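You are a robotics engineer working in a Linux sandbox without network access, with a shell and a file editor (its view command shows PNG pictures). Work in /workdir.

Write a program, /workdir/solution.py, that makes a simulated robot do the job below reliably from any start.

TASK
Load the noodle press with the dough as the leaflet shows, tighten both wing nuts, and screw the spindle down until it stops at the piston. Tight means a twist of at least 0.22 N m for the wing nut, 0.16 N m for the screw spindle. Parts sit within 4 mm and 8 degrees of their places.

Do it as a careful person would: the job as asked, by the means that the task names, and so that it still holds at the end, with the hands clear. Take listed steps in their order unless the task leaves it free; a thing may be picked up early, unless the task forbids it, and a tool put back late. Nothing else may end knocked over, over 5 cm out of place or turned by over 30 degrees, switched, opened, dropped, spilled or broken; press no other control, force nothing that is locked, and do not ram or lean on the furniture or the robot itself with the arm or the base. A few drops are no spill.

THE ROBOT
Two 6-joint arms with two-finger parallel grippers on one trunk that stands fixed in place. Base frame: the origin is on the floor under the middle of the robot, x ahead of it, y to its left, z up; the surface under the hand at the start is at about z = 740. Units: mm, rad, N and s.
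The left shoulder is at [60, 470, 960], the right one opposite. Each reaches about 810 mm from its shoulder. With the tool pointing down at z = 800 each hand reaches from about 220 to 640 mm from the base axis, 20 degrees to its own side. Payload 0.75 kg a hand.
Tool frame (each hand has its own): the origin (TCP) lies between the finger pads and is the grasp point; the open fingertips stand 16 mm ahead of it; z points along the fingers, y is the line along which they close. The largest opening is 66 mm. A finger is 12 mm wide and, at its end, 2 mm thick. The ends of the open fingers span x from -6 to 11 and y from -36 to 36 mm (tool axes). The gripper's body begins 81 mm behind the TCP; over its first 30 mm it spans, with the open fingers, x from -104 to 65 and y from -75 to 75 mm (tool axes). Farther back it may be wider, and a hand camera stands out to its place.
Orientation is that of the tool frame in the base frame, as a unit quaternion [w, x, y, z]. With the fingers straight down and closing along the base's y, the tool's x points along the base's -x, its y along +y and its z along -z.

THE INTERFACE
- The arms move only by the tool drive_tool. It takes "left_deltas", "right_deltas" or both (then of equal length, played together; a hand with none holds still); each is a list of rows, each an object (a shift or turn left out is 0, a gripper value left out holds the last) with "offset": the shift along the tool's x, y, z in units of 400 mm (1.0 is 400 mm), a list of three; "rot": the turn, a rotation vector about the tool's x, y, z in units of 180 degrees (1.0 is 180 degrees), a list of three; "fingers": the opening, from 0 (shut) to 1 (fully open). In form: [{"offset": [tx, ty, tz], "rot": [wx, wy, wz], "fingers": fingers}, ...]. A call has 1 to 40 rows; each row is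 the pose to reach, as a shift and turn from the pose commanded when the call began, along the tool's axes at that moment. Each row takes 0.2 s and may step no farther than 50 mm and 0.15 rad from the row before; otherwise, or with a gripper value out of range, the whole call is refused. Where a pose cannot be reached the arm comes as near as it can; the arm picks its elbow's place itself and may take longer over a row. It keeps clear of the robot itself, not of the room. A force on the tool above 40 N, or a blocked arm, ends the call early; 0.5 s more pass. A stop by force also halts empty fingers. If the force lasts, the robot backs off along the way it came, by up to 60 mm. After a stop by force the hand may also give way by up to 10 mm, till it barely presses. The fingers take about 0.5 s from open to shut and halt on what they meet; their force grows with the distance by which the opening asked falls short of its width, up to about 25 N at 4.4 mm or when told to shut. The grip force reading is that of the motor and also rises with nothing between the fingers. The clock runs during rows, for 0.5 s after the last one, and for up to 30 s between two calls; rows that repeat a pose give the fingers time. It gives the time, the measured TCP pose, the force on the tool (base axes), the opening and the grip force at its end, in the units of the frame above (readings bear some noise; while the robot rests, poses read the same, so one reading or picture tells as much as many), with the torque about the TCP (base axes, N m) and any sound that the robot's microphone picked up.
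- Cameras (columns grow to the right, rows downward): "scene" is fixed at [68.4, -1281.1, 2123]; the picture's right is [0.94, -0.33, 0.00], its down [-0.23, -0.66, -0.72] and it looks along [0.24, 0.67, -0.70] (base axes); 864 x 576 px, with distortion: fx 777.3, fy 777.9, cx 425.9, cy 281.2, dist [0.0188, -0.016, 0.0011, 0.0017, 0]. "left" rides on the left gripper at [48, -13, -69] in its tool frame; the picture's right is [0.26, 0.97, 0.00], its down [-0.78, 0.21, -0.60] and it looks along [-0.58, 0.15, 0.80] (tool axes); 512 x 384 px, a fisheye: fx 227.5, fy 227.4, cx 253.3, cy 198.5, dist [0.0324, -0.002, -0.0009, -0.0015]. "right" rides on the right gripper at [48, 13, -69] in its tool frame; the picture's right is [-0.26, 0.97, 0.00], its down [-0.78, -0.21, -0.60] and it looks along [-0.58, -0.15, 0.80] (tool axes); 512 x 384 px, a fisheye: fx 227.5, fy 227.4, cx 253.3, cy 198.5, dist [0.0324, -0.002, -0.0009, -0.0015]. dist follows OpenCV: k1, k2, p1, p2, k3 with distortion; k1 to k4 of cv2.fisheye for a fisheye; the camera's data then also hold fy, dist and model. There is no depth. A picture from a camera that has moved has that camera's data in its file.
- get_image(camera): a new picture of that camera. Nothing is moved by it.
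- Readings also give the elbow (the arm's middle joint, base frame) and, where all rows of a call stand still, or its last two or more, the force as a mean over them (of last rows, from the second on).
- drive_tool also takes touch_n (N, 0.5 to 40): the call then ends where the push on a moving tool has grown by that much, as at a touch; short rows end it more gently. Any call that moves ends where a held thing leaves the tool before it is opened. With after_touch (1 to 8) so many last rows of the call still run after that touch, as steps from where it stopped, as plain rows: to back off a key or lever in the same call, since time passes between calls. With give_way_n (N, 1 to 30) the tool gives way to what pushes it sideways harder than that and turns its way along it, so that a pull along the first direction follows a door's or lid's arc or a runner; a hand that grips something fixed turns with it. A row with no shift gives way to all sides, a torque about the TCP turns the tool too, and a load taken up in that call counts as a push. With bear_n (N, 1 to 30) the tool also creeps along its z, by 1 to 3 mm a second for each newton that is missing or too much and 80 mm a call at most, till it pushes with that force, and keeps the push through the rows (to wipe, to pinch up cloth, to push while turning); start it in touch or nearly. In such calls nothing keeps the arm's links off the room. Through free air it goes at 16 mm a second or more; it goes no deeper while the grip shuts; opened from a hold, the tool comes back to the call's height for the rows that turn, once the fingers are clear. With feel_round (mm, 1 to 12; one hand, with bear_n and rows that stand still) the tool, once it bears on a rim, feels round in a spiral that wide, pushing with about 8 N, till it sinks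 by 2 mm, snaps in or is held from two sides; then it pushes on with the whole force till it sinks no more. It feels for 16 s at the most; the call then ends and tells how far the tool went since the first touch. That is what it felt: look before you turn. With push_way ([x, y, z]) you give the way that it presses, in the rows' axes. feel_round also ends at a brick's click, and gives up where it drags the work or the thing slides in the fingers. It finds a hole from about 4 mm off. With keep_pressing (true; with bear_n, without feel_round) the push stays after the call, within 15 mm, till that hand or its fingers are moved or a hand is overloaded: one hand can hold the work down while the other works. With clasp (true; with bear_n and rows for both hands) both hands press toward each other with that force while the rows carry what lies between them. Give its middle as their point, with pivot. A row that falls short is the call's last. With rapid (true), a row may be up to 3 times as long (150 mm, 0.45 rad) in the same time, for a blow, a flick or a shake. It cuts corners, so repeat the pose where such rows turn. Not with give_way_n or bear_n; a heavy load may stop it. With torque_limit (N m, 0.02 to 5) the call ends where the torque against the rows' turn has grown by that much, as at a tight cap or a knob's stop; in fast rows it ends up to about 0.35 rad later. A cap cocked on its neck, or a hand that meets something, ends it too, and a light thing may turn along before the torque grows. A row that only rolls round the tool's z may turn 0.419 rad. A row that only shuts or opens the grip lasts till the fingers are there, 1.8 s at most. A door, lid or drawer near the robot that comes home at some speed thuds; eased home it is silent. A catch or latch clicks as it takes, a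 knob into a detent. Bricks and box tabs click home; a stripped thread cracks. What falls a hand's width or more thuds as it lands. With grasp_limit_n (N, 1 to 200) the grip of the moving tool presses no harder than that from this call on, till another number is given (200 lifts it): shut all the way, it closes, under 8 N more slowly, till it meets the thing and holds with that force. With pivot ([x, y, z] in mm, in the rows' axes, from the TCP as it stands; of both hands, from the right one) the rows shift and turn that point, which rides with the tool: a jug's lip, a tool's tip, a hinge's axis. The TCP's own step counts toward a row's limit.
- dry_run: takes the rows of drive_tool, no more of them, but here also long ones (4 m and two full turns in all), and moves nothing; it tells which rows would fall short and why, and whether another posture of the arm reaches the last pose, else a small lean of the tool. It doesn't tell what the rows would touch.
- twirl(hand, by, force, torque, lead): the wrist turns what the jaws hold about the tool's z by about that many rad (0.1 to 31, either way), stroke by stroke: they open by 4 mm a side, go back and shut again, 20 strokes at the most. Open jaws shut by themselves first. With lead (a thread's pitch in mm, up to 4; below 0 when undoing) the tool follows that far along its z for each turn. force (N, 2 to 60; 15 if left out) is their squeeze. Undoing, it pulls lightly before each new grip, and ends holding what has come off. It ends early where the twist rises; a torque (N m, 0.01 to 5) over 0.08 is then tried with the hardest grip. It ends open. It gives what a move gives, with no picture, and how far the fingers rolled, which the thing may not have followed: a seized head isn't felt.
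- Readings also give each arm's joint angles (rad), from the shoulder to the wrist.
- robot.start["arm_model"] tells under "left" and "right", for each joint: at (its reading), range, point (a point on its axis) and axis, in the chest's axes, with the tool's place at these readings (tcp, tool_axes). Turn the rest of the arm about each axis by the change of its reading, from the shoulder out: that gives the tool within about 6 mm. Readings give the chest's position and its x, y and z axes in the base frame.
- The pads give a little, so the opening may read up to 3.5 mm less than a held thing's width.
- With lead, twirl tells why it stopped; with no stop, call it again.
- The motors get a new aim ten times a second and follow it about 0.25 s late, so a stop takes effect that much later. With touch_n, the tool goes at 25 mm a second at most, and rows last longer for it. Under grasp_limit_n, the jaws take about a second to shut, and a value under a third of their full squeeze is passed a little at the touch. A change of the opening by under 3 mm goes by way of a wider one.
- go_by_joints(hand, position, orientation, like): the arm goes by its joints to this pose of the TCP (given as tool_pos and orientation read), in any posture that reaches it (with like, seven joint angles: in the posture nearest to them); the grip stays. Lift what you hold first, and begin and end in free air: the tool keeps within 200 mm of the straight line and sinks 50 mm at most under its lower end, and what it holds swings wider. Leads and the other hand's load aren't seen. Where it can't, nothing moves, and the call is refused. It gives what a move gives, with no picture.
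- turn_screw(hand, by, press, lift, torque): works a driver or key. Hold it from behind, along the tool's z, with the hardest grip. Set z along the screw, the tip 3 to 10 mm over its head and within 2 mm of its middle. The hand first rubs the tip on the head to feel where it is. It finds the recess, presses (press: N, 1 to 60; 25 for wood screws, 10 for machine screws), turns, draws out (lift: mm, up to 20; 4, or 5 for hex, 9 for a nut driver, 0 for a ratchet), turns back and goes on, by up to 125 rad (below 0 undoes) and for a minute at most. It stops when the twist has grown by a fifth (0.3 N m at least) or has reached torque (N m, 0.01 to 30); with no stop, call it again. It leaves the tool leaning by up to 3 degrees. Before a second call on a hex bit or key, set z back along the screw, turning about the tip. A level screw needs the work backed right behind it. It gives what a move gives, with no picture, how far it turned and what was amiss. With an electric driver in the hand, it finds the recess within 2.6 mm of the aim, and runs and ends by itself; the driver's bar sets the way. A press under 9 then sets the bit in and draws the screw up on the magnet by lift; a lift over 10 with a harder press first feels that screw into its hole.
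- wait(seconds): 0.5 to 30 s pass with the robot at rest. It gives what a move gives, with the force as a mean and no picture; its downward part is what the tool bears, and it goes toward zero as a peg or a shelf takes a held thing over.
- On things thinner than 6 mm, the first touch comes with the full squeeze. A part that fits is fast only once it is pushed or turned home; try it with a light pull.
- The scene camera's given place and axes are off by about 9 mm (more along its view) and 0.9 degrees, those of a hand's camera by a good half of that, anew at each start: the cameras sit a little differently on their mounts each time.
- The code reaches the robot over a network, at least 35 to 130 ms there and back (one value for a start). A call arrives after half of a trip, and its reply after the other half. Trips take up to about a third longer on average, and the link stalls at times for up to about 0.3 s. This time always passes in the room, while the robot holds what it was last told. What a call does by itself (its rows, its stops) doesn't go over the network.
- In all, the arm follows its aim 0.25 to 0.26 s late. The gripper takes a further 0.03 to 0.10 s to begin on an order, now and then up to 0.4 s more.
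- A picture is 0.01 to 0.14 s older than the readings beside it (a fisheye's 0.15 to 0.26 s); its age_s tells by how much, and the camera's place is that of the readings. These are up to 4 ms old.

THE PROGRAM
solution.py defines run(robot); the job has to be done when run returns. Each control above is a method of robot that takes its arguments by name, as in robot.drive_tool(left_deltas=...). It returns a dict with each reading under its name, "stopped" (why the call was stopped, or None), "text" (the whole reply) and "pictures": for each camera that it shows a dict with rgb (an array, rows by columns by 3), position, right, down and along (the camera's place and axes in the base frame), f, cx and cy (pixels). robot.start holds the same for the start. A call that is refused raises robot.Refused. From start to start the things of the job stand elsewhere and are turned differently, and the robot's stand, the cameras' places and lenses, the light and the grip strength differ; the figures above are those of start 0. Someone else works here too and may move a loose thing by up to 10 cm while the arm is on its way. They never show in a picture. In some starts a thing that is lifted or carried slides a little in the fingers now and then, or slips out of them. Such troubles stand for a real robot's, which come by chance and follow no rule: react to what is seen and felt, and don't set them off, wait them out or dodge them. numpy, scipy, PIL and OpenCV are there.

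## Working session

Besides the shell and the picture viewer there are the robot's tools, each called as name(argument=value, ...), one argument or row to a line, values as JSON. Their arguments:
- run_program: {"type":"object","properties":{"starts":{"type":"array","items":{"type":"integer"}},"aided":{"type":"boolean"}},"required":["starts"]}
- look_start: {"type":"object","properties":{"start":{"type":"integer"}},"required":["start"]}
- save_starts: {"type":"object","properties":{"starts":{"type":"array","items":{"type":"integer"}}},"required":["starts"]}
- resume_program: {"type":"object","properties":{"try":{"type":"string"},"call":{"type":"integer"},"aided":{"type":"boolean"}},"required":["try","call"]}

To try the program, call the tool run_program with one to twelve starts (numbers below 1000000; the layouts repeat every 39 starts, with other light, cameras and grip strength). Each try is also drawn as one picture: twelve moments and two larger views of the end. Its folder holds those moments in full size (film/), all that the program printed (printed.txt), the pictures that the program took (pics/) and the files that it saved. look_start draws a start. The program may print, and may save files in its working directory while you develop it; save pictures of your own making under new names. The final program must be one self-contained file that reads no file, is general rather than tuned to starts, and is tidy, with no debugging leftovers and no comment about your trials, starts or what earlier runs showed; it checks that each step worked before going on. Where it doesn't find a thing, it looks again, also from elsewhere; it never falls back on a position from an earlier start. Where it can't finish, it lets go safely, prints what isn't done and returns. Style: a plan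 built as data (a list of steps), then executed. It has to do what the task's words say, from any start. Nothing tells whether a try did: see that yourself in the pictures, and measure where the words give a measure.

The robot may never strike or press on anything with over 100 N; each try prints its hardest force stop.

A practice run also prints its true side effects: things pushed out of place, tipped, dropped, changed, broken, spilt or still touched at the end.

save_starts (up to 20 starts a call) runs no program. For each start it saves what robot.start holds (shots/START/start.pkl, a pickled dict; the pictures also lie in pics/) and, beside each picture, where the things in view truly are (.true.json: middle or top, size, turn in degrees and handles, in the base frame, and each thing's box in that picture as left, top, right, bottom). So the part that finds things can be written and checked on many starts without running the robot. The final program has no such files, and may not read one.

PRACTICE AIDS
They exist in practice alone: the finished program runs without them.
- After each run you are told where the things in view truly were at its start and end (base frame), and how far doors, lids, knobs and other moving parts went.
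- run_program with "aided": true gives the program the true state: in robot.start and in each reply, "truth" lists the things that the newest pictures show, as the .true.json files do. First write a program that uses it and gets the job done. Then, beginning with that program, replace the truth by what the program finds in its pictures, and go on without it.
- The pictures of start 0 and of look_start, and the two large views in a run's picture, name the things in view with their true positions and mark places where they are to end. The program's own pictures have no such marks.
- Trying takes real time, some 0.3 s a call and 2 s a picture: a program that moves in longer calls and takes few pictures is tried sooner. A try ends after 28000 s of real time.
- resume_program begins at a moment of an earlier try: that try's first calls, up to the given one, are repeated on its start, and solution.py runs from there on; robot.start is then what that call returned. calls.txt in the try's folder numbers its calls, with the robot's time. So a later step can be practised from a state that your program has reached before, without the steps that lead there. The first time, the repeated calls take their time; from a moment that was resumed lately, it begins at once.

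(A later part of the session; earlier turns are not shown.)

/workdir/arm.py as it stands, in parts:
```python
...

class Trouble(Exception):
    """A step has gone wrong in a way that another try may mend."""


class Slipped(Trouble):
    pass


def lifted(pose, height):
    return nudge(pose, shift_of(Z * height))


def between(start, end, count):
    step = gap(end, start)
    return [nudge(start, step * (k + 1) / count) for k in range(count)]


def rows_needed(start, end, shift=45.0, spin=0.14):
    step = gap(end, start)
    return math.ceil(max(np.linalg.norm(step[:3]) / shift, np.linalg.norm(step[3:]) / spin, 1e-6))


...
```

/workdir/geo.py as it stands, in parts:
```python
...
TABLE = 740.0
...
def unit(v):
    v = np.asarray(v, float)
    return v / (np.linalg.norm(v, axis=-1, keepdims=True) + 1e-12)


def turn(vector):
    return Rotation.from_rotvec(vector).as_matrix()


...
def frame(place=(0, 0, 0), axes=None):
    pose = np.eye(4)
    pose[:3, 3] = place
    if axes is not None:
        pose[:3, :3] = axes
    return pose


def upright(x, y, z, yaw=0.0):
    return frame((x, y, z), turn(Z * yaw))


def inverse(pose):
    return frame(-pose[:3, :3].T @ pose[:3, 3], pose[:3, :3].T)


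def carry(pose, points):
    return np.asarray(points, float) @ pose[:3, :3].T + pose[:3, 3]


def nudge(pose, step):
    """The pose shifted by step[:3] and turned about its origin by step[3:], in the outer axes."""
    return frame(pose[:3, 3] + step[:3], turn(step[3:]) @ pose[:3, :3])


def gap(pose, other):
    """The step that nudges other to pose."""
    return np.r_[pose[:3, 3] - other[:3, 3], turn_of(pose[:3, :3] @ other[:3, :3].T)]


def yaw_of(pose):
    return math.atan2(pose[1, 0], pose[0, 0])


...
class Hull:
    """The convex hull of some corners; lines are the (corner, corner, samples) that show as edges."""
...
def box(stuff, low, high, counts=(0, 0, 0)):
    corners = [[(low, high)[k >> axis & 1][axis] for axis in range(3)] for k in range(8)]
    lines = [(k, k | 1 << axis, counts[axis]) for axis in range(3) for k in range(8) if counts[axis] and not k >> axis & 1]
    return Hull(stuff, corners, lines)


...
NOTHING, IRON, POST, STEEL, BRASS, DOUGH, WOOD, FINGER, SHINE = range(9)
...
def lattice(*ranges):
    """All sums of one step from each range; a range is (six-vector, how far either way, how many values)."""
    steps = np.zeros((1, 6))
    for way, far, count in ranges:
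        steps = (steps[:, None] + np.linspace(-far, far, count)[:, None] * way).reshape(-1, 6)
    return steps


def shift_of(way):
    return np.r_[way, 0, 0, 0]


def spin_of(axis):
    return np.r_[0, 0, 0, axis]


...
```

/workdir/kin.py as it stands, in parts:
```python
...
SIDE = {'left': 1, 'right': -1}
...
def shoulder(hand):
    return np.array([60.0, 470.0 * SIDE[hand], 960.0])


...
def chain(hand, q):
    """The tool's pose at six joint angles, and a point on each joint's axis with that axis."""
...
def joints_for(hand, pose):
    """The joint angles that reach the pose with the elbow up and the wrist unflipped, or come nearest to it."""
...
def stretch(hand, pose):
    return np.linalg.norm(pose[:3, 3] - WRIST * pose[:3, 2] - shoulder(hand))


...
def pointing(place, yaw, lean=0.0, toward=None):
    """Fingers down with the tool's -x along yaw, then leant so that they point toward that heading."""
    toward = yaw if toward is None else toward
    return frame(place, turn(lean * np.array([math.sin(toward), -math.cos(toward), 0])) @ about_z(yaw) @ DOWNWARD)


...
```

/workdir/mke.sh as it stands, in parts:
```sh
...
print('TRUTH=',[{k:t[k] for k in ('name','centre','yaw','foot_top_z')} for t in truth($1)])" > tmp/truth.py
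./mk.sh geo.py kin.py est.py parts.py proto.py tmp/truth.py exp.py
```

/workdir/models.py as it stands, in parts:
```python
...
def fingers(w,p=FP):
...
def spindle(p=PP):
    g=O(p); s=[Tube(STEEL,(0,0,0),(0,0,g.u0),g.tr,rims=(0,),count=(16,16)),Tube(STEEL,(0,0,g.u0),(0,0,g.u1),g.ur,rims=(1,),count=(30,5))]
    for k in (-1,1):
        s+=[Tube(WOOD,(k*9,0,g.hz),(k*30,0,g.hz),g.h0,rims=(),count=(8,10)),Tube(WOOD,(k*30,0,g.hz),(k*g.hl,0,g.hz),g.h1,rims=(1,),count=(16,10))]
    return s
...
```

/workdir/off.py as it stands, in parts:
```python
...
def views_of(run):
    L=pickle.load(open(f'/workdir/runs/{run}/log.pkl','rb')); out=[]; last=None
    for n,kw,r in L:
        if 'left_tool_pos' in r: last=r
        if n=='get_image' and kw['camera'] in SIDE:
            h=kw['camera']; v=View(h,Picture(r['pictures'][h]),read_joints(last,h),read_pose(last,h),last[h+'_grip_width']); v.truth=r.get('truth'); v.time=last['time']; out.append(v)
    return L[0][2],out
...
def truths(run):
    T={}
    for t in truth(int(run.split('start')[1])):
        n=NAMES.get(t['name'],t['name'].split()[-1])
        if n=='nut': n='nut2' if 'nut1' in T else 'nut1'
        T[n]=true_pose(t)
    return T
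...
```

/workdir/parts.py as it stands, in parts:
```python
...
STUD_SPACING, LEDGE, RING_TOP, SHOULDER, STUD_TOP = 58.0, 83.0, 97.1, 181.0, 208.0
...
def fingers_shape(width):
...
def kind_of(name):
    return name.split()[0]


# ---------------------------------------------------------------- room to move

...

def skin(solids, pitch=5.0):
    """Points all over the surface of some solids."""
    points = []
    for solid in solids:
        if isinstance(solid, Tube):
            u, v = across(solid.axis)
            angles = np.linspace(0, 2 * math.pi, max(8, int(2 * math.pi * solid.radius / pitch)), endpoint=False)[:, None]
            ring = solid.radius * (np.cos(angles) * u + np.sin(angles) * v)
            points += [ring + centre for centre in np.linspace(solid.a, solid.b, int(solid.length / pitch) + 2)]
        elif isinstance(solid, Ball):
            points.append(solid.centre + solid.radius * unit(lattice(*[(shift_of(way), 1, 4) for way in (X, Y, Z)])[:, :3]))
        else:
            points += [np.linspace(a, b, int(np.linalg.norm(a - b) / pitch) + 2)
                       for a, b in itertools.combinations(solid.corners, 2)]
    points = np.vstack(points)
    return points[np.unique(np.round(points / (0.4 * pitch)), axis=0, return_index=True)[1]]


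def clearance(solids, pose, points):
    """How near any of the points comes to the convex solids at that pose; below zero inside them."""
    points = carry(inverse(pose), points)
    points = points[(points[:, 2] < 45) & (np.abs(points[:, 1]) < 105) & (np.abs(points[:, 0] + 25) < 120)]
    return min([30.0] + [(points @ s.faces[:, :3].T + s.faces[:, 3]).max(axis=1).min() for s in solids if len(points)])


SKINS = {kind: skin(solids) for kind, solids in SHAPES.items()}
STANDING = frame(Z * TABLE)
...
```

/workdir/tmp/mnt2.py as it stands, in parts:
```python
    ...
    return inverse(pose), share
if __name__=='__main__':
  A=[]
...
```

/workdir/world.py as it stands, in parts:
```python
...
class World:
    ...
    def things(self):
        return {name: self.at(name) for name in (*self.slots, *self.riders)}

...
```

```bash
cd /workdir && python3 - <<'EOF'
s=open('parts.py').read()
a=s.index("# ---------------------------------------------------------------- room to move")
b=s.index("def skin(")
c=s.index("def clearance(")
d=s.index("SKINS = {")
s=s[:a]+s[b:c]+s[d:]
open('parts.py','w').write(s)
s=open('arm.py').read()
s=s.replace('''class Trouble(Exception):
    """A step has gone wrong in a way that another try may mend."""


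class Slipped(Trouble):
    pass


''','''class Trouble(Exception):
    """A step has gone wrong in a way that another try may mend."""


class Slipped(Trouble):
    """The held thing has left the fingers."""


''')
open('arm.py','w').write(s)
EOF
cat > plan.py <<'EOF'
from geo import *
from kin import *
from parts import *
from arm import *


# ---------------------------------------------------------------- room to move

PLATE = box(IRON, (-500, -640, 0), (197, 640, 862))
TENT = Hull(DOUGH, [(x, y, z) for y in (-212, 212) for x, z in ((-98, 0), (75, 268), (100, 0))])
AMPLE, RISE = 12.0, 35.0


@functools.lru_cache(None)
def hand_shape(hand, width):
    """The gripper with its camera and the wrist behind it: the faces of each convex piece, and points on their edges."""
    y = -13 * SIDE[hand]
    solids = [solid for solid in fingers_shape(width) if isinstance(solid, Hull)][::2]
    solids += [box(FINGER, (-27, k * (width / 2 + 7), -80), (28, k * (width / 2 + 27), -41)) for k in (-1, 1)]
    solids += [box(FINGER, low, high) for low, high in (
        ((-25, -75, -105), (25, 75, -76)), ((25, y - 15, -98), (66, y + 15, -72)),
        ((-38, -38, -235), (38, 38, -85)), ((-113, -25, -145), (-35, 25, -97)))]
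    firsts = np.cumsum([0] + [len(solid.faces) for solid in solids[:-1]])
    return np.vstack([solid.faces for solid in solids]), firsts, skin(solids, 40.0)


def comfort(hand, pose, far=597.0):
    """How easily an arm holds a pose: zero at best, and very low where it can't."""
    q, span = np.abs(joints_for(hand, pose)), stretch(hand, pose)
    if not (215 < span < far and q[3] < 2.8 and 0.25 < q[4] < 2.1 and q[5] < 2.9):
        return -999.0
    return -0.7 * q[3] - 0.2 * q[5] - max(0.0, span - 560) / 15


class Room:
    """All that a hand has to keep clear of."""

    def __init__(self, things, *skip):
        self.points = np.vstack([-1e3 * Z] + [carry(pose, SKINS[kind_of(name)]) for name, pose in things.items()
                                              if name not in skip + ('leaflet',)])
        self.tree = cKDTree(self.points)
        self.walls = [PLATE.faces] + ([TENT.faces @ inverse(things['leaflet'])] if 'leaflet' in things else [])

    def off_walls(self, points):
        return min((points @ faces[:, :3].T + faces[:, 3]).max(axis=1).min() for faces in self.walls)

    def round(self, points, far=30.0):
        """How near some points come to anything but the table."""
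        return min(self.tree.query(points, distance_upper_bound=far)[0].min(), self.off_walls(points), far)

    def round_hand(self, hand, pose, width):
        """How near the gripper and the forearm come to anything; the fingertips may come close to the table."""
        faces, firsts, edges = hand_shape(hand, round(width))
        points = carry(inverse(pose), self.points)
        points = points[(points[:, 2] < 40) & (np.abs(points[:, 1]) < 100) & (np.abs(points[:, 0] + 25) < 115)]
        depths = np.maximum.reduceat(points @ faces[:, :3].T + faces[:, 3], firsts, axis=1)
        elbow, wrist = chain(hand, joints_for(hand, pose))[1][2:4]
        outer = carry(pose, edges)
        return min(depths.min(initial=25.0), self.off_walls(outer), self.round(np.linspace(wrist, elbow, 8), 70.0) - 42,
                   (outer[:, 2] - TABLE + 10 * (edges[:, 2] > 0)).min())

    def merit(self, hand, poses, width):
        """How good some poses are to pass through, by the least room and the least comfort among them."""
        ease = min(comfort(hand, pose, 601) for pose in poses)
        return ease if ease < -99 else ease / 2 + min([AMPLE] + [self.round_hand(hand, pose, width) for pose in poses])


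def eased(poses, shift=38.0, spin=0.125):
    """Where along a list of poses, from 0 to 1, the rows lie that start and end gently."""
    steps = np.array([gap(b, a) for a, b in zip(poses, poses[1:])])
    cost = np.maximum(np.linalg.norm(steps[:, :3], axis=1) / shift, np.linalg.norm(steps[:, 3:], axis=1) / spin)
    run = np.r_[0, np.cumsum(cost + 1e-6)]
    count = np.arange(1, math.ceil(run[-1]) + 4)
    speed = np.minimum(np.minimum(count, count[::-1]), 3)
    return np.interp(np.cumsum(speed) / speed.sum() * run[-1], run, np.linspace(0, 1, len(poses)))


def plan_route(room, hand, start, end, width, load=None):
    """Rows along an arch in the joints' space, as low as leaves room for the hand and for the points of its load."""
    def knot(pose, height, back):
        return joints_for(hand, nudge(pose, shift_of(height * Z - back * unit((pose[:3, 3] - shoulder(hand)) * [1, 1, 0]))))

    best = (-np.inf, None)
    for height, back in ((0, 0), (60, 0), (130, 0), (130, 70), (220, 0), (220, 100), (330, 0), (330, 150), (80, 170), (450, 150)):
        top = max(start[2, 3], end[2, 3]) + height
        knots = np.array([knot(start, 0, 0), *(knot(pose, min(top - pose[2, 3], 2.5 * height), back) for pose in (start, end)),
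                          knot(end, 0, 0)])

        def along(times):
            return [chain(hand, np.array([(1 - t) ** 3, 3 * t * (1 - t) ** 2, 3 * t * t * (1 - t), t ** 3]) @ knots)[0] for t in times]

        poses, spare = along(eased(along(np.linspace(0, 1, 25)))), np.inf
        for pose in poses:
            free = room.round_hand(hand, pose, width)
            if load is not None:
                points = carry(pose, load)
                free = min(free, room.round(points), points[:, 2].min() - TABLE)
            away = min(np.linalg.norm(gap(pose, other) * [1, 1, 1, 100, 100, 100]) for other in (start, end))
            q = np.abs(joints_for(hand, pose))
            spare = min(spare, free - min(20.0, 2 + 0.25 * away) - 99 * (q[4] < 0.12 or max(q[3], q[5]) > 3.0))
        best = max(best, (spare, poses), key=lambda entry: entry[0])
        if spare >= 0:
            break
    if best[0] < -12:
        raise Trouble('no clear way for the %s hand' % hand)
    return best[1]


# ---------------------------------------------------------------- how each part is held, and where it goes

Grip = namedtuple('Grip', 'tips ahead width opening release force ways')
GRIPS = {
    'disc': Grip(-3, 11.5, 53, 66, 63, 200, 24),
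    'barrel': Grip(50, 8, 53.6, 66, 62, 200, 24),
    'dough': Grip(29, 8, 44, 62, 53, 15, 24),
    'piston': Grip(27, 8, 17.8, 42, 28, 200, 24),
    'bar': Grip(2, 11, 25, 46, 38, 200, 2),
    'nut': Grip(3, 10, 17.7, 40, 34, 200, 2),
    'spindle': Grip(68, 6, 18, 44, 34, 200, 2),
}

Seat = namedtuple('Seat', 'on y entry release rest play yaws')
ANY_YAW = np.radians(np.arange(-180, 180, 10))
SEATS = {
    'disc': Seat('stand', 0, RING_TOP, RING_TOP + 4.5, LEDGE, 1.2, ANY_YAW),
    'barrel': Seat('stand', 0, RING_TOP, 85.5, 87, 0.9, ANY_YAW),
    'dough': Seat('barrel', 0, 157, 132, 87, 2.5, ANY_YAW),
    'piston': Seat('barrel', 0, 157, 134, 132, 0.9, ANY_YAW),
    'bar': Seat('stand', 0, STUD_TOP, SHOULDER - 0.5, SHOULDER, 0.9, np.radians([-90, 90])),
    'nut 1': Seat('stand', STUD_SPACING, STUD_TOP, 201, 202, 0.8, np.radians([-120, -90, -60])),
    'nut 2': Seat('stand', -STUD_SPACING, STUD_TOP, 201, 202, 0.8, np.radians([60, 90, 120])),
    'spindle': Seat('bar', 0, 201, 187, 188, 1.0, ANY_YAW),
}
Carry = namedtuple('Carry', 'merit hand spin grasp yaw')


def pinch(tips, ahead, lean, side=0.0, pad=4.0):
    """The tool's pose on a thing's axis: fingertips at that height, closing along y, leant about y and then about x."""
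    axes = turn(X * side) @ pointing((0, 0, 0), 0, lean)[:3, :3]
    lowest = min((axes @ [x, 0, 15.3])[2] for x in (-1, 9))
    return frame(Z * (tips - lowest + 14 * abs(side)) - axes @ [pad, 0, ahead] * [1, 1, 0], axes)


def off_table(pose):
    """The tool's pose, raised as far as its fingertips need to clear the table."""
    return lifted(pose, max(0.0, TABLE + 1 - carry(pose, [(-1, 0, 15.3), (9, 0, 15.3)])[:, 2].min()))


def seat_pose(things, name, height, yaw):
    """A part's pose at that height over its seat."""
    stand, seat = things['stand'], SEATS[name]
    x, y, _ = carry(inverse(stand), things[seat.on][:3, 3])
    return stand @ upright(x, y + seat.y, height, yaw)


def plan_put(room, things, name, hand, hold):
    """The best turn of a held part on its seat, after its merit."""
    seat = SEATS[name]
    heights = seat.release + 6, seat.release + RISE, seat.entry + 25
    return max((room.merit(hand, [seat_pose(things, name, height, yaw) @ inverse(hold) for height in heights],
                           GRIPS[kind_of(name)].release), yaw) for yaw in seat.yaws)


def plan_carry(things, name):
    """The hand and the grasp that leave the most room where a part is taken and where it goes, with the least lean."""
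    grip, room, best = GRIPS[kind_of(name)], Room(things, name), Carry(-6.0, None, None, None, None)
    leans = [(abs(lean) / 12 + 1.5 * (lean > 10) + abs(side) / 2.5, math.radians(lean), math.radians(side))
             for lean in range(-63, 64, 7) for side in ((0, -6, 6, -12, 12) if grip.ways == 2 else (0,))]
    for (cost, lean, side), hand in itertools.product(sorted(leans), SIDE):
        if AMPLE - cost < best.merit + 0.5:
            break
        grasp = pinch(grip.tips, grip.ahead, lean, side)
        takes = {spin: off_table(things[name] @ upright(0, 0, 0, spin) @ grasp)
                 for spin in np.arange(grip.ways) * 2 * math.pi / grip.ways}
        merit, spin = max((room.merit(hand, [pose, lifted(pose, RISE)], grip.opening), spin) for spin, pose in takes.items())
        if merit - cost > best.merit:
            other, yaw = plan_put(room, things, name, hand, inverse(grasp))
            best = max(best, Carry(min(merit, other) - cost, hand, spin, grasp, yaw), key=lambda plan: plan.merit)
    return best


# ---------------------------------------------------------------- sliding the press

POST_OPENING, BACK_OFF = 38.0, 45.0


def slide_path(corners, pace=12.0):
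    """The stand's poses from corner to corner, a row for each."""
    return [pose for a, b in zip(corners, corners[1:]) for pose in between(a, b, rows_needed(a, b, pace, 0.05))]


def with_stand_at(things, riders, pose):
    moved = pose @ inverse(things['stand'])
    return {name: moved @ place if name == 'stand' or name in riders else place for name, place in things.items()}


def plan_post_grasp(things, riders, hand, corners):
    """The best grasp on a hand's post for the whole way, in the stand's frame, after its merit."""
    side, best = SIDE[hand], (-99.0, None)
    path = corners[:1] + slide_path(corners, 60.0)
    rooms = [Room(with_stand_at(things, riders, pose)) for pose in path]
    for height, lean, heading in itertools.product((135, 120), (-40, -55, -70, 40, 55, 70), range(35, 111, 15)):
        yaw = math.radians(-side * heading + 180 * (lean < 0))
        grasp = upright(0, side * STUD_SPACING, 0, yaw) @ pinch(height, 6, math.radians(lean))
        merit = np.inf
        for k, (room, pose) in enumerate(zip(rooms, path)):
            backs = (0, BACK_OFF) if k in (0, len(path) - 1) else (0,)
            merit = min(merit, room.merit(hand, [pose @ grasp @ frame(-Z * back) for back in backs], POST_OPENING))
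            if merit <= best[0]:
                break
        best = max(best, (merit, grasp), key=lambda entry: entry[0])
    return best


def plan_slide(things, riders, goal):
    """Corners of a free way for the stand to a goal and each hand's grasp on it, or None."""
    start, room = things['stand'], Room(things, 'stand', *riders)
    legs = SKINS['stand'][SKINS['stand'][:, 2] < 100][::3]
    for vias in ([], [upright(goal[0, 3], start[1, 3], TABLE, yaw_of(start))], [upright(start[0, 3], goal[1, 3], TABLE, yaw_of(goal))]):
        corners = [start, *vias, goal]
        least = min(14.0, room.round(carry(start, legs)) - 1, room.round(carry(goal, legs)) - 1)
        if all(room.round(carry(pose, legs)) > least for pose in slide_path(corners)):
            grasps = {hand: plan_post_grasp(things, riders, hand, corners) for hand in SIDE}
            if all(merit > 2 for merit, _ in grasps.values()):
                return corners, {hand: grasp for hand, (_, grasp) in grasps.items()}
    return None


def in_screwing_reach(stand, slack=0.0):
    """Whether the right hand, pointing straight down, reaches both studs and well over the spindle."""
    spots = carry(stand, [(0, STUD_SPACING, 245), (0, -STUD_SPACING, 245), (0, 0, 305)])
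    return all(380 < stretch('right', pointing(spot, 0)) < 592 + slack for spot in spots)


def work_spots(things, riders, edge):
    """Places for the stand where the right hand can screw, with the feet on the table and clear; the nearest first."""
    start, room = things['stand'], Room(things, 'stand', *riders)
    steps = lattice((shift_of(X), 260, 27), (shift_of(Y), 300, 31), (spin_of(Z), 0.5, 5))
    for step in sorted(steps, key=lambda step: np.linalg.norm(step[:2]) + 90 * abs(step[5])):
        pose = nudge(start, step)
        if in_screwing_reach(pose):
            points = carry(pose, SKINS['stand'][::3])
            if points[:, 0].min() > edge + 18 and room.round(points) > 16:
                yield pose


def plan_work_spot(things, riders, edge, to_come):
    """The slide to the nearest place where all the parts to come can be fitted, or else to the one that comes closest."""
    best = (-np.inf, None)
    for spot in itertools.islice(work_spots(things, riders, edge), 0, 160, 2):
        layout, merit = with_stand_at(things, riders, spot), np.inf
        for name in to_come:
            plan = plan_carry(layout, name)
            merit = min(merit, plan.merit)
            if merit <= best[0]:
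                break
            layout[name] = seat_pose(layout, name, SEATS[name].rest, plan.yaw or 0)
        slide = plan_slide(things, riders, spot) if merit > best[0] else None
        if slide:
            best = (merit, slide)
        if best[0] > 4:
            break
    return best[1]
EOF
cat > tmp/p.py <<'EOF'
import sys; sys.path.insert(0,'/workdir')
from off import *
from plan import *
def layout(s):
    T=truths(f'x_start{s}'); T={k.replace('nut','nut '):v for k,v in T.items()}
    if 'leaflet' in T: T['leaflet']=T['leaflet']@upright(0,0,0,math.pi/2)
    if 'block' not in T:
        c=(T['disc'][:3,3]+T['spindle'][:3,3])/2; d=T['disc'][:3,3]-c; T['block']=upright(c[0],c[1],740,math.atan2(d[1],d[0]))
    return T
def desc(p):
    if p.hand is None: return 'NONE'
    z=p.grasp[:3,2]; return f"{p.hand[0]}{p.merit:.0f}/{math.degrees(math.atan2(z[0],-z[2])):.0f}"+(f"s{math.degrees(z[1]):.0f}" if abs(z[1])>.01 else '')
def load(T,n):
    p=plan_carry(T,n); o=desc(p)
    if p.hand:
        take=off_table(T[n]@upright(0,0,0,p.spin)@p.grasp); park=pointing((330,SIDE[p.hand]*380,1050),0); g=GRIPS[kind_of(n)]
        put=seat_pose(T,n,SEATS[n].entry+25,p.yaw)@p.grasp
        try:
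            r1=plan_route(Room(T),p.hand,park,lifted(take,RISE),g.opening)
            r2=plan_route(Room(T,n),p.hand,lifted(take,RISE),put,g.width,carry(inverse(p.grasp),SKINS[kind_of(n)]))
            o+=f'({len(r2)},{max(q[2,3] for q in r2)-put[2,3]:.0f})'
        except Trouble as e: o+='(NOROUTE)'
    T[n]=seat_pose(T,n,SEATS[n].rest,p.yaw or 0); return o
if __name__=='__main__':
  for s in map(int,sys.argv[1:]):
    T=layout(s); t=time.time(); o=[str(s)]; R_=['disc','barrel','dough','piston']; home=T['stand']
    for n in R_: o.append(load(T,n))
    t1=time.time(); rest=['bar','nut 1','nut 2','spindle']; sl=plan_work_spot(T,R_,home[0,3]-234,rest); t2=time.time()
    if sl:
        c,g=sl; o.append(f"| {len(c)} {c[-1][0,3]-home[0,3]:.0f},{c[-1][1,3]-home[1,3]:.0f},{yaw_of(c[-1])*57.3:.0f} |"); T=with_stand_at(T,R_,c[-1])
        for n in rest: o.append(load(T,n))
        T['nut 1'][2,3]-=7;T['nut 2'][2,3]-=7;T['spindle'][2,3]-=11
        o.append('home '+str(bool(plan_slide(T,R_+rest,home))))
    else: o.append('NO SPOT')
    print(' '.join(o),f't {t1-t:.0f} {t2-t1:.0f} {time.time()-t2:.0f}',flush=True)
EOF
export OMP_NUM_THREADS=1 OPENBLAS_NUM_THREADS=1; (timeout 500 python3 tmp/p.py 0 1 2 3 4 5 > tmp/o1 2>&1 &) ; timeout 500 python3 tmp/p.py 6 7 8 9 10 11; sleep 5; cat tmp/o1
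```

```text
6 l4/-49(49,283) l10/-14(30,186) l7/-14(23,79) r8/-28(23,57) | 2 -80,-100,14 | r10/-14(15,52) r11/-7(21,17) r12/0(17,0) l8/-35(16,0) home True t 2 0 1
7 l4/-49(51,207) l10/-14(28,33) l7/-14(29,58) l9/-14(40,20) | 2 -100,-100,0 | r12/0(30,18) r11/-7(18,17) r12/0(21,17) l8/-35(14,0) home True t 2 0 0
8 l8/0(23,156) l12/0(25,255) l10/0(14,95) l11/0(27,81) | 2 -100,-120,0 | r12/0(20,84) r11/0(18,16) r12/0(14,0) l9/-21(33,16) home True t 1 0 0
9 l4/-49(50,290) l4/63(22,251) l7/-21(23,88) l9/-14(45,69) | 2 -100,-100,0 | r12/0(20,21) r11/-14(20,79) r12/0(20,17) l8/-35(15,0) home True t 2 0 0
10 l4/-49(53,308) l10/-14(30,198) l7/-14(24,72) l9/-21(14,73) | 2 -140,-160,0 | r12/0(17,17) r9/-28(15,41) r12/0(11,0) l6/-49(45,-0) home True t 1 0 0
11 l4/-49(46,275) l10/-14(27,34) l6/-35(48,148) r8/-28(24,60) | 2 -80,-100,14 | r12/0(23,17) r11/0(16,58) r12/0(12,0) l7/-49(49,0) home True t 2 0 1
0 l4/-49(50,280) l6/-21(32,267) l5/-28(15,21) l8/-35(48,70) | 2 -140,-120,0 | r12/0(14,18) r11/0(20,20) r9/-14(15,0) l6/35(15,0) home True t 2 1 0
1 l4/-49(47,285) l10/-14(30,182) l7/-14(37,20) r8/-28(24,61) | 2 -100,-100,0 | r12/0(12,17) r11/-7(18,20) r12/0(12,0) l8/-35(18,15) home True t 2 0 0
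```

```bash
cd /workdir && cat tmp/o1; pgrep -fa tmp/p.py; cat > tmp/q.py <<'EOF'
import sys; sys.path.insert(0,'/workdir/tmp')
from p import *
for s,n in ((6,'disc'),(0,'barrel'),(7,'disc')):
    T=layout(s); p=plan_carry(T,n); g=GRIPS[kind_of(n)]
    take=off_table(T[n]@upright(0,0,0,p.spin)@p.grasp); put=seat_pose(T,n,SEATS[n].entry+25,p.yaw)@p.grasp
    print(n,desc(p),np.degrees([p.spin,p.yaw]),joints_for('left',take),joints_for('left',put))
    room=Room(T,n); load=carry(inverse(p.grasp),SKINS[kind_of(n)])
    r=plan_route(room,p.hand,lifted(take,RISE),put,g.width,load)
    print([ (round(room.round_hand(p.hand,q,g.width)),round(room.round(carry(q,load)))) for q in r])
EOF
python3 tmp/q.py
```

```text
0 l4/-49(50,280) l6/-21(32,267) l5/-28(15,21) l8/-35(48,70) | 2 -140,-120,0 | r12/0(14,18) r11/0(20,20) r9/-14(15,0) l6/35(15,0) home True t 2 1 0
1 l4/-49(47,285) l10/-14(30,182) l7/-14(37,20) r8/-28(24,61) | 2 -100,-100,0 | r12/0(12,17) r11/-7(18,20) r12/0(12,0) l8/-35(18,15) home True t 2 0 0
2 l4/-49(48,274) l6/-21(32,263) l5/-28(33,66) l8/-35(14,79) | 2 -140,-120,0 | r12/0(27,83) r11/0(28,28) r12/0(12,17) l4/35s-5(15,0) home True t 2 13 0
5146 timeout 500 python3 tmp/p.py 0 1 2 3 4 5
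disc l4/-49 [ 345. -180.] [-0.04  0.94  1.23  0.91  1.25  1.04] [ 1.07  0.75  1.31 -1.01  0.89 -1.48]
[(25, 24), (25, 30), (25, 30), (25, 30), (25, 30), (25, 30), (25, 30), (25, 30), (25, 30), (25, 30), (25, 30), (25, 30), (25, 30), (25, 30), (25, 30), (25, 30), (25, 30), (25, 30), (25, 30), (25, 30), (25, 30), (25, 30), (25, 30), (25, 30), (25, 30), (25, 30), (25, 30), (25, 30), (25, 30), (25, 30), (25, 30), (25, 30), (25, 30), (25, 30), (25, 30), (25, 30), (25, 30), (25, 30), (25, 30), (25, 30), (25, 30), (25, 30), (25, 30), (25, 30), (25, 30), (12, 25), (8, 20), (9, 23), (12, 25)]
barrel l6/-21 [240. 110.] [0.65 0.69 1.45 0.   1.37 0.  ] [0.72 0.92 0.59 0.18 1.31 2.62]
[(18, 30), (22, 30), (25, 30), (25, 30), (25, 30), (25, 30), (25, 30), (25, 30), (25, 30), (25, 30), (25, 30), (25, 30), (25, 30), (25, 30), (25, 30), (25, 30), (25, 30), (25, 30), (25, 30), (25, 30), (25, 30), (25, 30), (25, 30), (25, 30), (25, 30), (25, 30), (25, 30), (25, 20), (25, 16), (25, 19), (15, 23), (11, 24)]
disc l4/-49 [  45. -180.] [0.28 0.98 1.15 1.09 0.56 1.63] [ 1.07  0.75  1.31 -1.01  0.89 -1.48]
[(23, 23), (25, 30), (25, 30), (25, 30), (25, 30), (25, 30), (25, 30), (25, 30), (25, 30), (25, 30), (25, 30), (25, 30), (25, 30), (25, 30), (25, 30), (25, 30), (25, 30), (25, 30), (25, 30), (25, 30), (25, 30), (25, 30), (25, 30), (25, 30), (25, 30), (25, 30), (25, 30), (25, 30), (25, 30), (25, 30), (25, 30), (25, 30), (25, 30), (25, 30), (25, 30), (25, 30), (25, 30), (25, 30), (25, 30), (25, 30), (25, 30), (25, 30), (25, 30), (25, 30), (25, 30), (25, 30), (14, 17), (11, 17), (13, 21), (11, 24), (12, 25)]
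```

```bash
cd /workdir && pkill -f tmp/p.py; python3 - <<'EOF'
s=open('plan.py').read()
a=s.index("def plan_route(")
b=s.index("# ---------------------------------------------------------------- how each part is held")
s=s[:a]+'''def arch(hand, start, end, height, back):
    """Rows along a curve in the joints' space that bulges up and toward the shoulder."""
    top = max(start[2, 3], end[2, 3]) + height
    handles = [nudge(pose, shift_of(min(top - pose[2, 3], 2.5 * height) * Z - back * unit((pose[:3, 3] - shoulder(hand)) * [1, 1, 0])))
               for pose in (start, end)]
    knots = np.array([joints_for(hand, pose) for pose in (start, *handles, end)])

    def along(times):
        return [chain(hand, np.array([(1 - t) ** 3, 3 * t * (1 - t) ** 2, 3 * t * t * (1 - t), t ** 3]) @ knots)[0] for t in times]

    return along(eased(along(np.linspace(0, 1, 25))))


def plan_route(room, hand, start, end, width, load=None):
    """Rows along a low arch that leaves room for the hand and for the points of its load, slower where it is tight."""
    def room_at(pose):
        q, points = np.abs(joints_for(hand, pose)), None if load is None else carry(pose, load)
        free = np.inf if load is None else min(room.round(points), points[:, 2].min() - TABLE)
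        return min(free, room.round_hand(hand, pose, width)) - 99 * (q[4] < 0.12 or max(q[3], q[5]) > 3.0)

    ends, best = [(pose, min(room_at(pose), 8.0)) for pose in (start, end)], (-np.inf, None, None, None)
    for height, back in ((0, 0), (50, 0), (110, 0), (110, 70), (180, 0), (180, 100), (80, 170), (280, 0), (280, 150), (400, 150)):
        poses = arch(hand, start, end, height, back)
        frees = [room_at(pose) for pose in poses]
        needs = [min(22.0, *(free - 1 + 0.12 * np.linalg.norm(gap(pose, other)[:3]) for other, free in ends)) for pose in poses]
        spare = min(np.subtract(frees, needs))
        best = max(best, (min(spare, 0) - (height + back) / 60, spare, poses, frees), key=lambda entry: entry[0])
        if spare >= 0:
            break
    _, spare, poses, frees = best
    if spare < -12:
        raise Trouble('no clear way for the %s hand' % hand)
    return [row for a, b, free in zip([start] + poses, poses, frees) for row in between(a, b, rows_needed(a, b, max(2 * free - 10, 10), 1))]


'''+s[b:]
s=s.replace('''        merit, spin = max((room.merit(hand, [pose, lifted(pose, RISE)], grip.opening), spin) for spin, pose in takes.items())
        if merit - cost > best.merit:
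            other, yaw = plan_put(room, things, name, hand, inverse(grasp))
            best = max(best, Carry(min(merit, other) - cost, hand, spin, grasp, yaw), key=lambda plan: plan.merit)
''','''        merits = {spin: room.merit(hand, [pose, lifted(pose, RISE)], grip.opening) for spin, pose in takes.items()}
        if max(merits.values()) - cost > best.merit:
            merit, yaw = plan_put(room, things, name, hand, inverse(grasp))
            roll = joints_for(hand, seat_pose(things, name, SEATS[name].entry, yaw) @ grasp)[5]
            spin = max(takes, key=lambda spin: merits[spin] - 0.5 * abs(joints_for(hand, takes[spin])[5] - roll))
            best = max(best, Carry(min(merit, merits[spin]) - cost, hand, spin, grasp, yaw), key=lambda plan: plan.merit)
''')
s=s.replace('''    for spot in itertools.islice(work_spots(things, riders, edge), 0, 160, 2):
''','''    for count, spot in enumerate(itertools.islice(work_spots(things, riders, edge), 0, 160, 2)):
''').replace("if best[0] > 4:","if best[0] > 5 - count / 4:")
open('plan.py','w').write(s)
EOF
export OMP_NUM_THREADS=1 OPENBLAS_NUM_THREADS=1; (timeout 280 python3 tmp/p.py $(seq 0 2 38) > tmp/o1 2>&1 &) ; timeout 280 python3 tmp/p.py $(seq 1 2 38); sleep 5; cat tmp/o1
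```

```text
1 l4/-49(30,329) l10/-14(11,38) l7/-14(10,17) r8/-28(17,74) | 2 -100,-100,0 | r12/0(12,10) r11/-7(17,13) r12/0(13,0) l8/-35(17,9) home True t 2 0 0
3 l4/-49(51,136) l10/-14(22,179) l7/-14(13,64) l9/-28(16,67) | 3 -140,-160,0 | NONE r11/-7(21,68) r12/0(11,10) l8/-42(46,0) home True t 1 9 1
5 l4/-49(54,245) l10/-14(9,31) l7/-14(19,19) l9/-21(41,57) | 2 -100,-100,0 | r10/0(16,0) r11/-7(13,12) r12/0(16,12) l8/-35(16,0) home True t 2 0 0
7 l4/-49(57,265) l10/-14(10,32) l7/-14(13,80) l9/-14(40,14) | 2 -100,-100,0 | r12/0(13,12) r11/-7(18,12) r12/0(20,11) l8/-35(15,0) home True t 2 0 0
9 l4/-49(55,248) l4/63(18,122) l7/-21(21,95) l9/-14(12,15) | 2 -100,-100,0 | r12/0(19,13) r11/-14(23,102) r12/0(20,12) l8/-35(16,0) home True t 2 0 1
11 l4/-49(51,241) l10/-14(10,35) l6/-35(48,118) r8/-28(16,81) | 2 -80,-100,14 | r12/0(15,59) r11/0(16,58) r12/0(12,10) l7/-49(49,0) home True t 2 0 1
13 l4/-49(55,150) l10/-14(11,33) l7/-14(14,78) l9/-14(13,60) | 3 -120,-160,14 | r12/0(15,58) r-4/-42(25,48) r12/0(17,66) l8/-35(56,12) home True t 2 5 1
15 l4/-49(56,162) r10/-14(14,76) l6/-35(21,61) r10/-14(18,83) | 2 -60,-80,0 | r12/0(17,12) r11/0(15,13) r12/0(16,0) l1/-57s7(16,50) home True t 1 1 0
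17 l7/0(27,294) l10/-14(11,28) l8/-14(20,99) l10/7(14,17) | 3 -80,-80,0 | r12/0(17,0) r5/-35s5(18,47) r9/0s6(16,45) l9/-28(15,-0) home True t 1 1 1
19 l3/-49(25,213) r6/-21(12,31) r6/-21(13,15) r9/-35(14,11) | 2 -100,-100,0 | r12/0(22,11) r11/-14(22,57) r12/0(12,10) l7/-56(17,7) home True t 2 0 0
21 l4/-49(51,136) r11/-7(13,74) l7/-21(21,107) r11/-7(14,82) | 2 -60,-40,0 | r12/0(12,10) r11/-7(23,68) r12/0(12,10) l9/-35(15,0) home True t 1 0 0
23 l7/0(28,294) l11/7(20,178) l8/-7(11,24) l10/-7(17,16) | 3 -80,-180,0 | r12/0(12,12) r8/0s6(12,12) r6/7s-6(30,44) l7/-49(49,0) home True t 1 1 1
25 l3/-49(52,242) l2/49(18,68) l4/-42(18,18) r9/-35(15,71) | 2 -100,-100,0 | r12/0(11,10) r11/0(16,51) r12/0(12,10) l7/-49(15,13) home True t 2 0 0
27 l-1/63(36,216) r5/63(14,78) r7/-14(10,19) r10/-14(11,22) | 2 -80,-60,0 | r12/0(21,11) r8/0s6(21,70) r12/0(12,9) l4/-56s3(56,12) home True t 2 2 1
29 l3/-49(54,250) l5/63(37,207) l4/-49(11,13) r6/-49(17,52) | 3 -80,-220,0 | r5/-21s6(12,-0) NONE r11/-7(24,46) NONE home True t 2 14 1
31 l4/-49(56,253) l10/-14(21,162) l7/-14(20,77) l9/-14(45,56) | 2 -120,-80,14 | r12/0(13,11) r10/-14(44,51) r12/0(13,13) l9/-28(44,0) home True t 2 1 1
33 l4/-49(54,144) l6/-21(22,180) l5/-28(11,20) l8/-35(13,16) | 2 -120,-120,0 | r7/0s-6(12,13) r11/0(43,75) r12/0(11,10) l8/-42(17,0) home True t 2 0 0
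35 l3/-49(56,255) l4/63(12,43) l4/-49(20,47) l7/-42(13,66) | 2 -140,-160,0 | r12/0(19,64) r9/-28(15,63) r12/0(13,0) l6/-56(19,0) home True t 2 0 0
37 l7/0(28,282) l11/7(20,185) l8/-7(11,17) l9/-21(15,66) | 2 -20,-220,0 | r11/-7(11,10) r11/0(41,12) r12/0(32,66) l4/-56s3(56,11) home True t 2 4 1
0 l4/-49(52,141) l6/-21(22,189) l5/-28(11,19) l7/-35(13,64) | 2 -140,-120,0 | r12/0(14,12) r11/0(14,13) r9/-14(16,0) l6/35(16,0) home True t 2 1 0
2 l4/-49(52,244) l6/-21(28,291) l5/-28(12,22) l8/-35(13,69) | 2 -140,-120,0 | r12/0(12,10) r11/0(15,17) r12/0(12,9) l4/35s-5(16,0) home True t 2 2 1
4 l4/-49(52,241) l10/-14(NOROUTE) r8/-14(10,17) r11/-7(15,90) | 2 -60,-40,0 | r12/0(20,12) r11/-7(13,11) r12/0(13,11) l7/28(14,0) home True t 2 0 0
6 l4/-49(53,242) l10/-14(13,40) l7/-14(21,89) r8/-28(14,80) | 2 -80,-100,14 | r10/-14(15,67) r11/-7(23,57) r12/0(18,0) l8/-35(17,0) home True t 2 0 0
8 l8/0(18,130) l12/0(25,87) l10/0(12,20) l11/0(22,16) | 2 -100,-120,0 | r12/0(19,64) r11/0(18,12) r12/0(15,0) l9/-21(33,10) home True t 1 0 0
10 l4/-49(58,266) l10/-14(21,194) l7/-14(13,76) l9/-21(14,63) | 2 -140,-160,0 | r12/0(17,12) r9/-28(16,41) r12/0(13,0) l6/-49(45,-0) home True t 2 0 0
12 l4/-49(51,141) l10/-14(21,187) l7/-14(10,20) l9/-14(12,17) | 2 -140,-160,0 | r4/0s12(13,0) r11/-7(12,10) r11/-7(25,49) l8/-35(17,-0) home True t 2 1 1
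14 l4/-49(51,242) l7/-21(12,29) l7/-14(15,92) r8/-28(14,80) | 2 -80,-120,0 | r4/7s6(30,59) r11/-7(19,68) r12/0(18,0) l3/-36s10(56,14) home True t 2 4 1
16 l0/63(27,221) r11/-7(10,28) r8/-14(14,65) r11/-7(14,20) | 2 -60,-40,0 | r12/0(13,11) r11/0(16,75) r12/0(11,9) l7/-49(17,8) home True t 1 0 0
18 l3/-49(55,253) r6/-21(12,31) l5/-42(17,57) r9/-35(15,71) | 3 -140,-60,0 | r11/0(15,0) r6/-28(27,162) r12/0(11,10) l8/-42(47,0) home True t 2 2 1
20 l7/0(23,188) l11/7(20,186) l8/-14(20,90) l10/-14(13,16) | 2 -80,-80,0 | r12/0(12,10) r11/-7(17,63) r12/0(12,10) l9/-28(15,-0) home True t 2 0 0
22 l4/-49(53,241) l10/-14(11,35) l7/-14(11,16) r8/-28(16,73) | 2 -100,-100,0 | r12/0(16,11) r11/-7(12,11) r12/0(12,10) l8/-35(16,0) home True t 2 0 0
24 l7/0(27,288) l11/7(10,31) l8/-7(19,74) l10/-7(44,62) | 2 -120,-140,0 | r12/0(15,66) r11/-7(13,12) r12/0(20,0) l9/-28(16,0) home True t 1 0 0
26 l8/0(28,193) l12/0(9,29) l9/-7(42,17) l9/-28(41,60) | 3 -140,-240,0 | r11/0(13,0) r12/0(12,12) r12/0(13,0) l8/-35(24,0) home True t 1 3 0
28 l4/-49(49,239) l10/-14(10,32) l7/-14(11,15) l9/-14(39,14) | 2 -100,-100,0 | r12/0(18,11) r8/0s6(15,72) r12/0(14,0) l8/-35(16,0) home True t 2 0 0
30 l7/0(27,294) l11/7(27,287) l8/-7(22,104) r7/-42(13,70) | 3 -120,-140,0 | r12/0(16,-0) r8/-35(20,120) r12/0(12,9) l9/-28(16,0) home True t 2 0 1
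32 l4/0(23,165) l11/7(22,197) l8/-7(14,73) l10/-14(14,69) | 3 -80,-240,14 | r6/-42(20,62) r7/-14s6(50,64) r12/0(14,66) l6/-56(17,13) home True t 2 1 1
34 l4/-49(54,145) l4/63(12,27) l5/-35(13,68) l7/-35(15,64) | 2 -140,-200,0 | r10/-14(12,15) r7/-14s6(16,59) r12/0(18,11) l7/-56(18,0) home True t 2 0 1
36 l4/-49(51,242) l10/-14(11,27) l7/-14(19,77) r8/-28(15,76) | 2 -140,-80,0 | r12/0(14,11) r9/7(24,50) r12/0(12,10) l9/-28(14,0) home True t 2 1 0
38 l3/-49(57,261) r6/-21(15,28) l5/-42(20,52) r9/-35(17,64) | 2 -100,-100,0 | r7/-14s6(27,126) r11/0(17,73) r12/0(13,0) l7/-49(15,0) home True t 2 0 0
```

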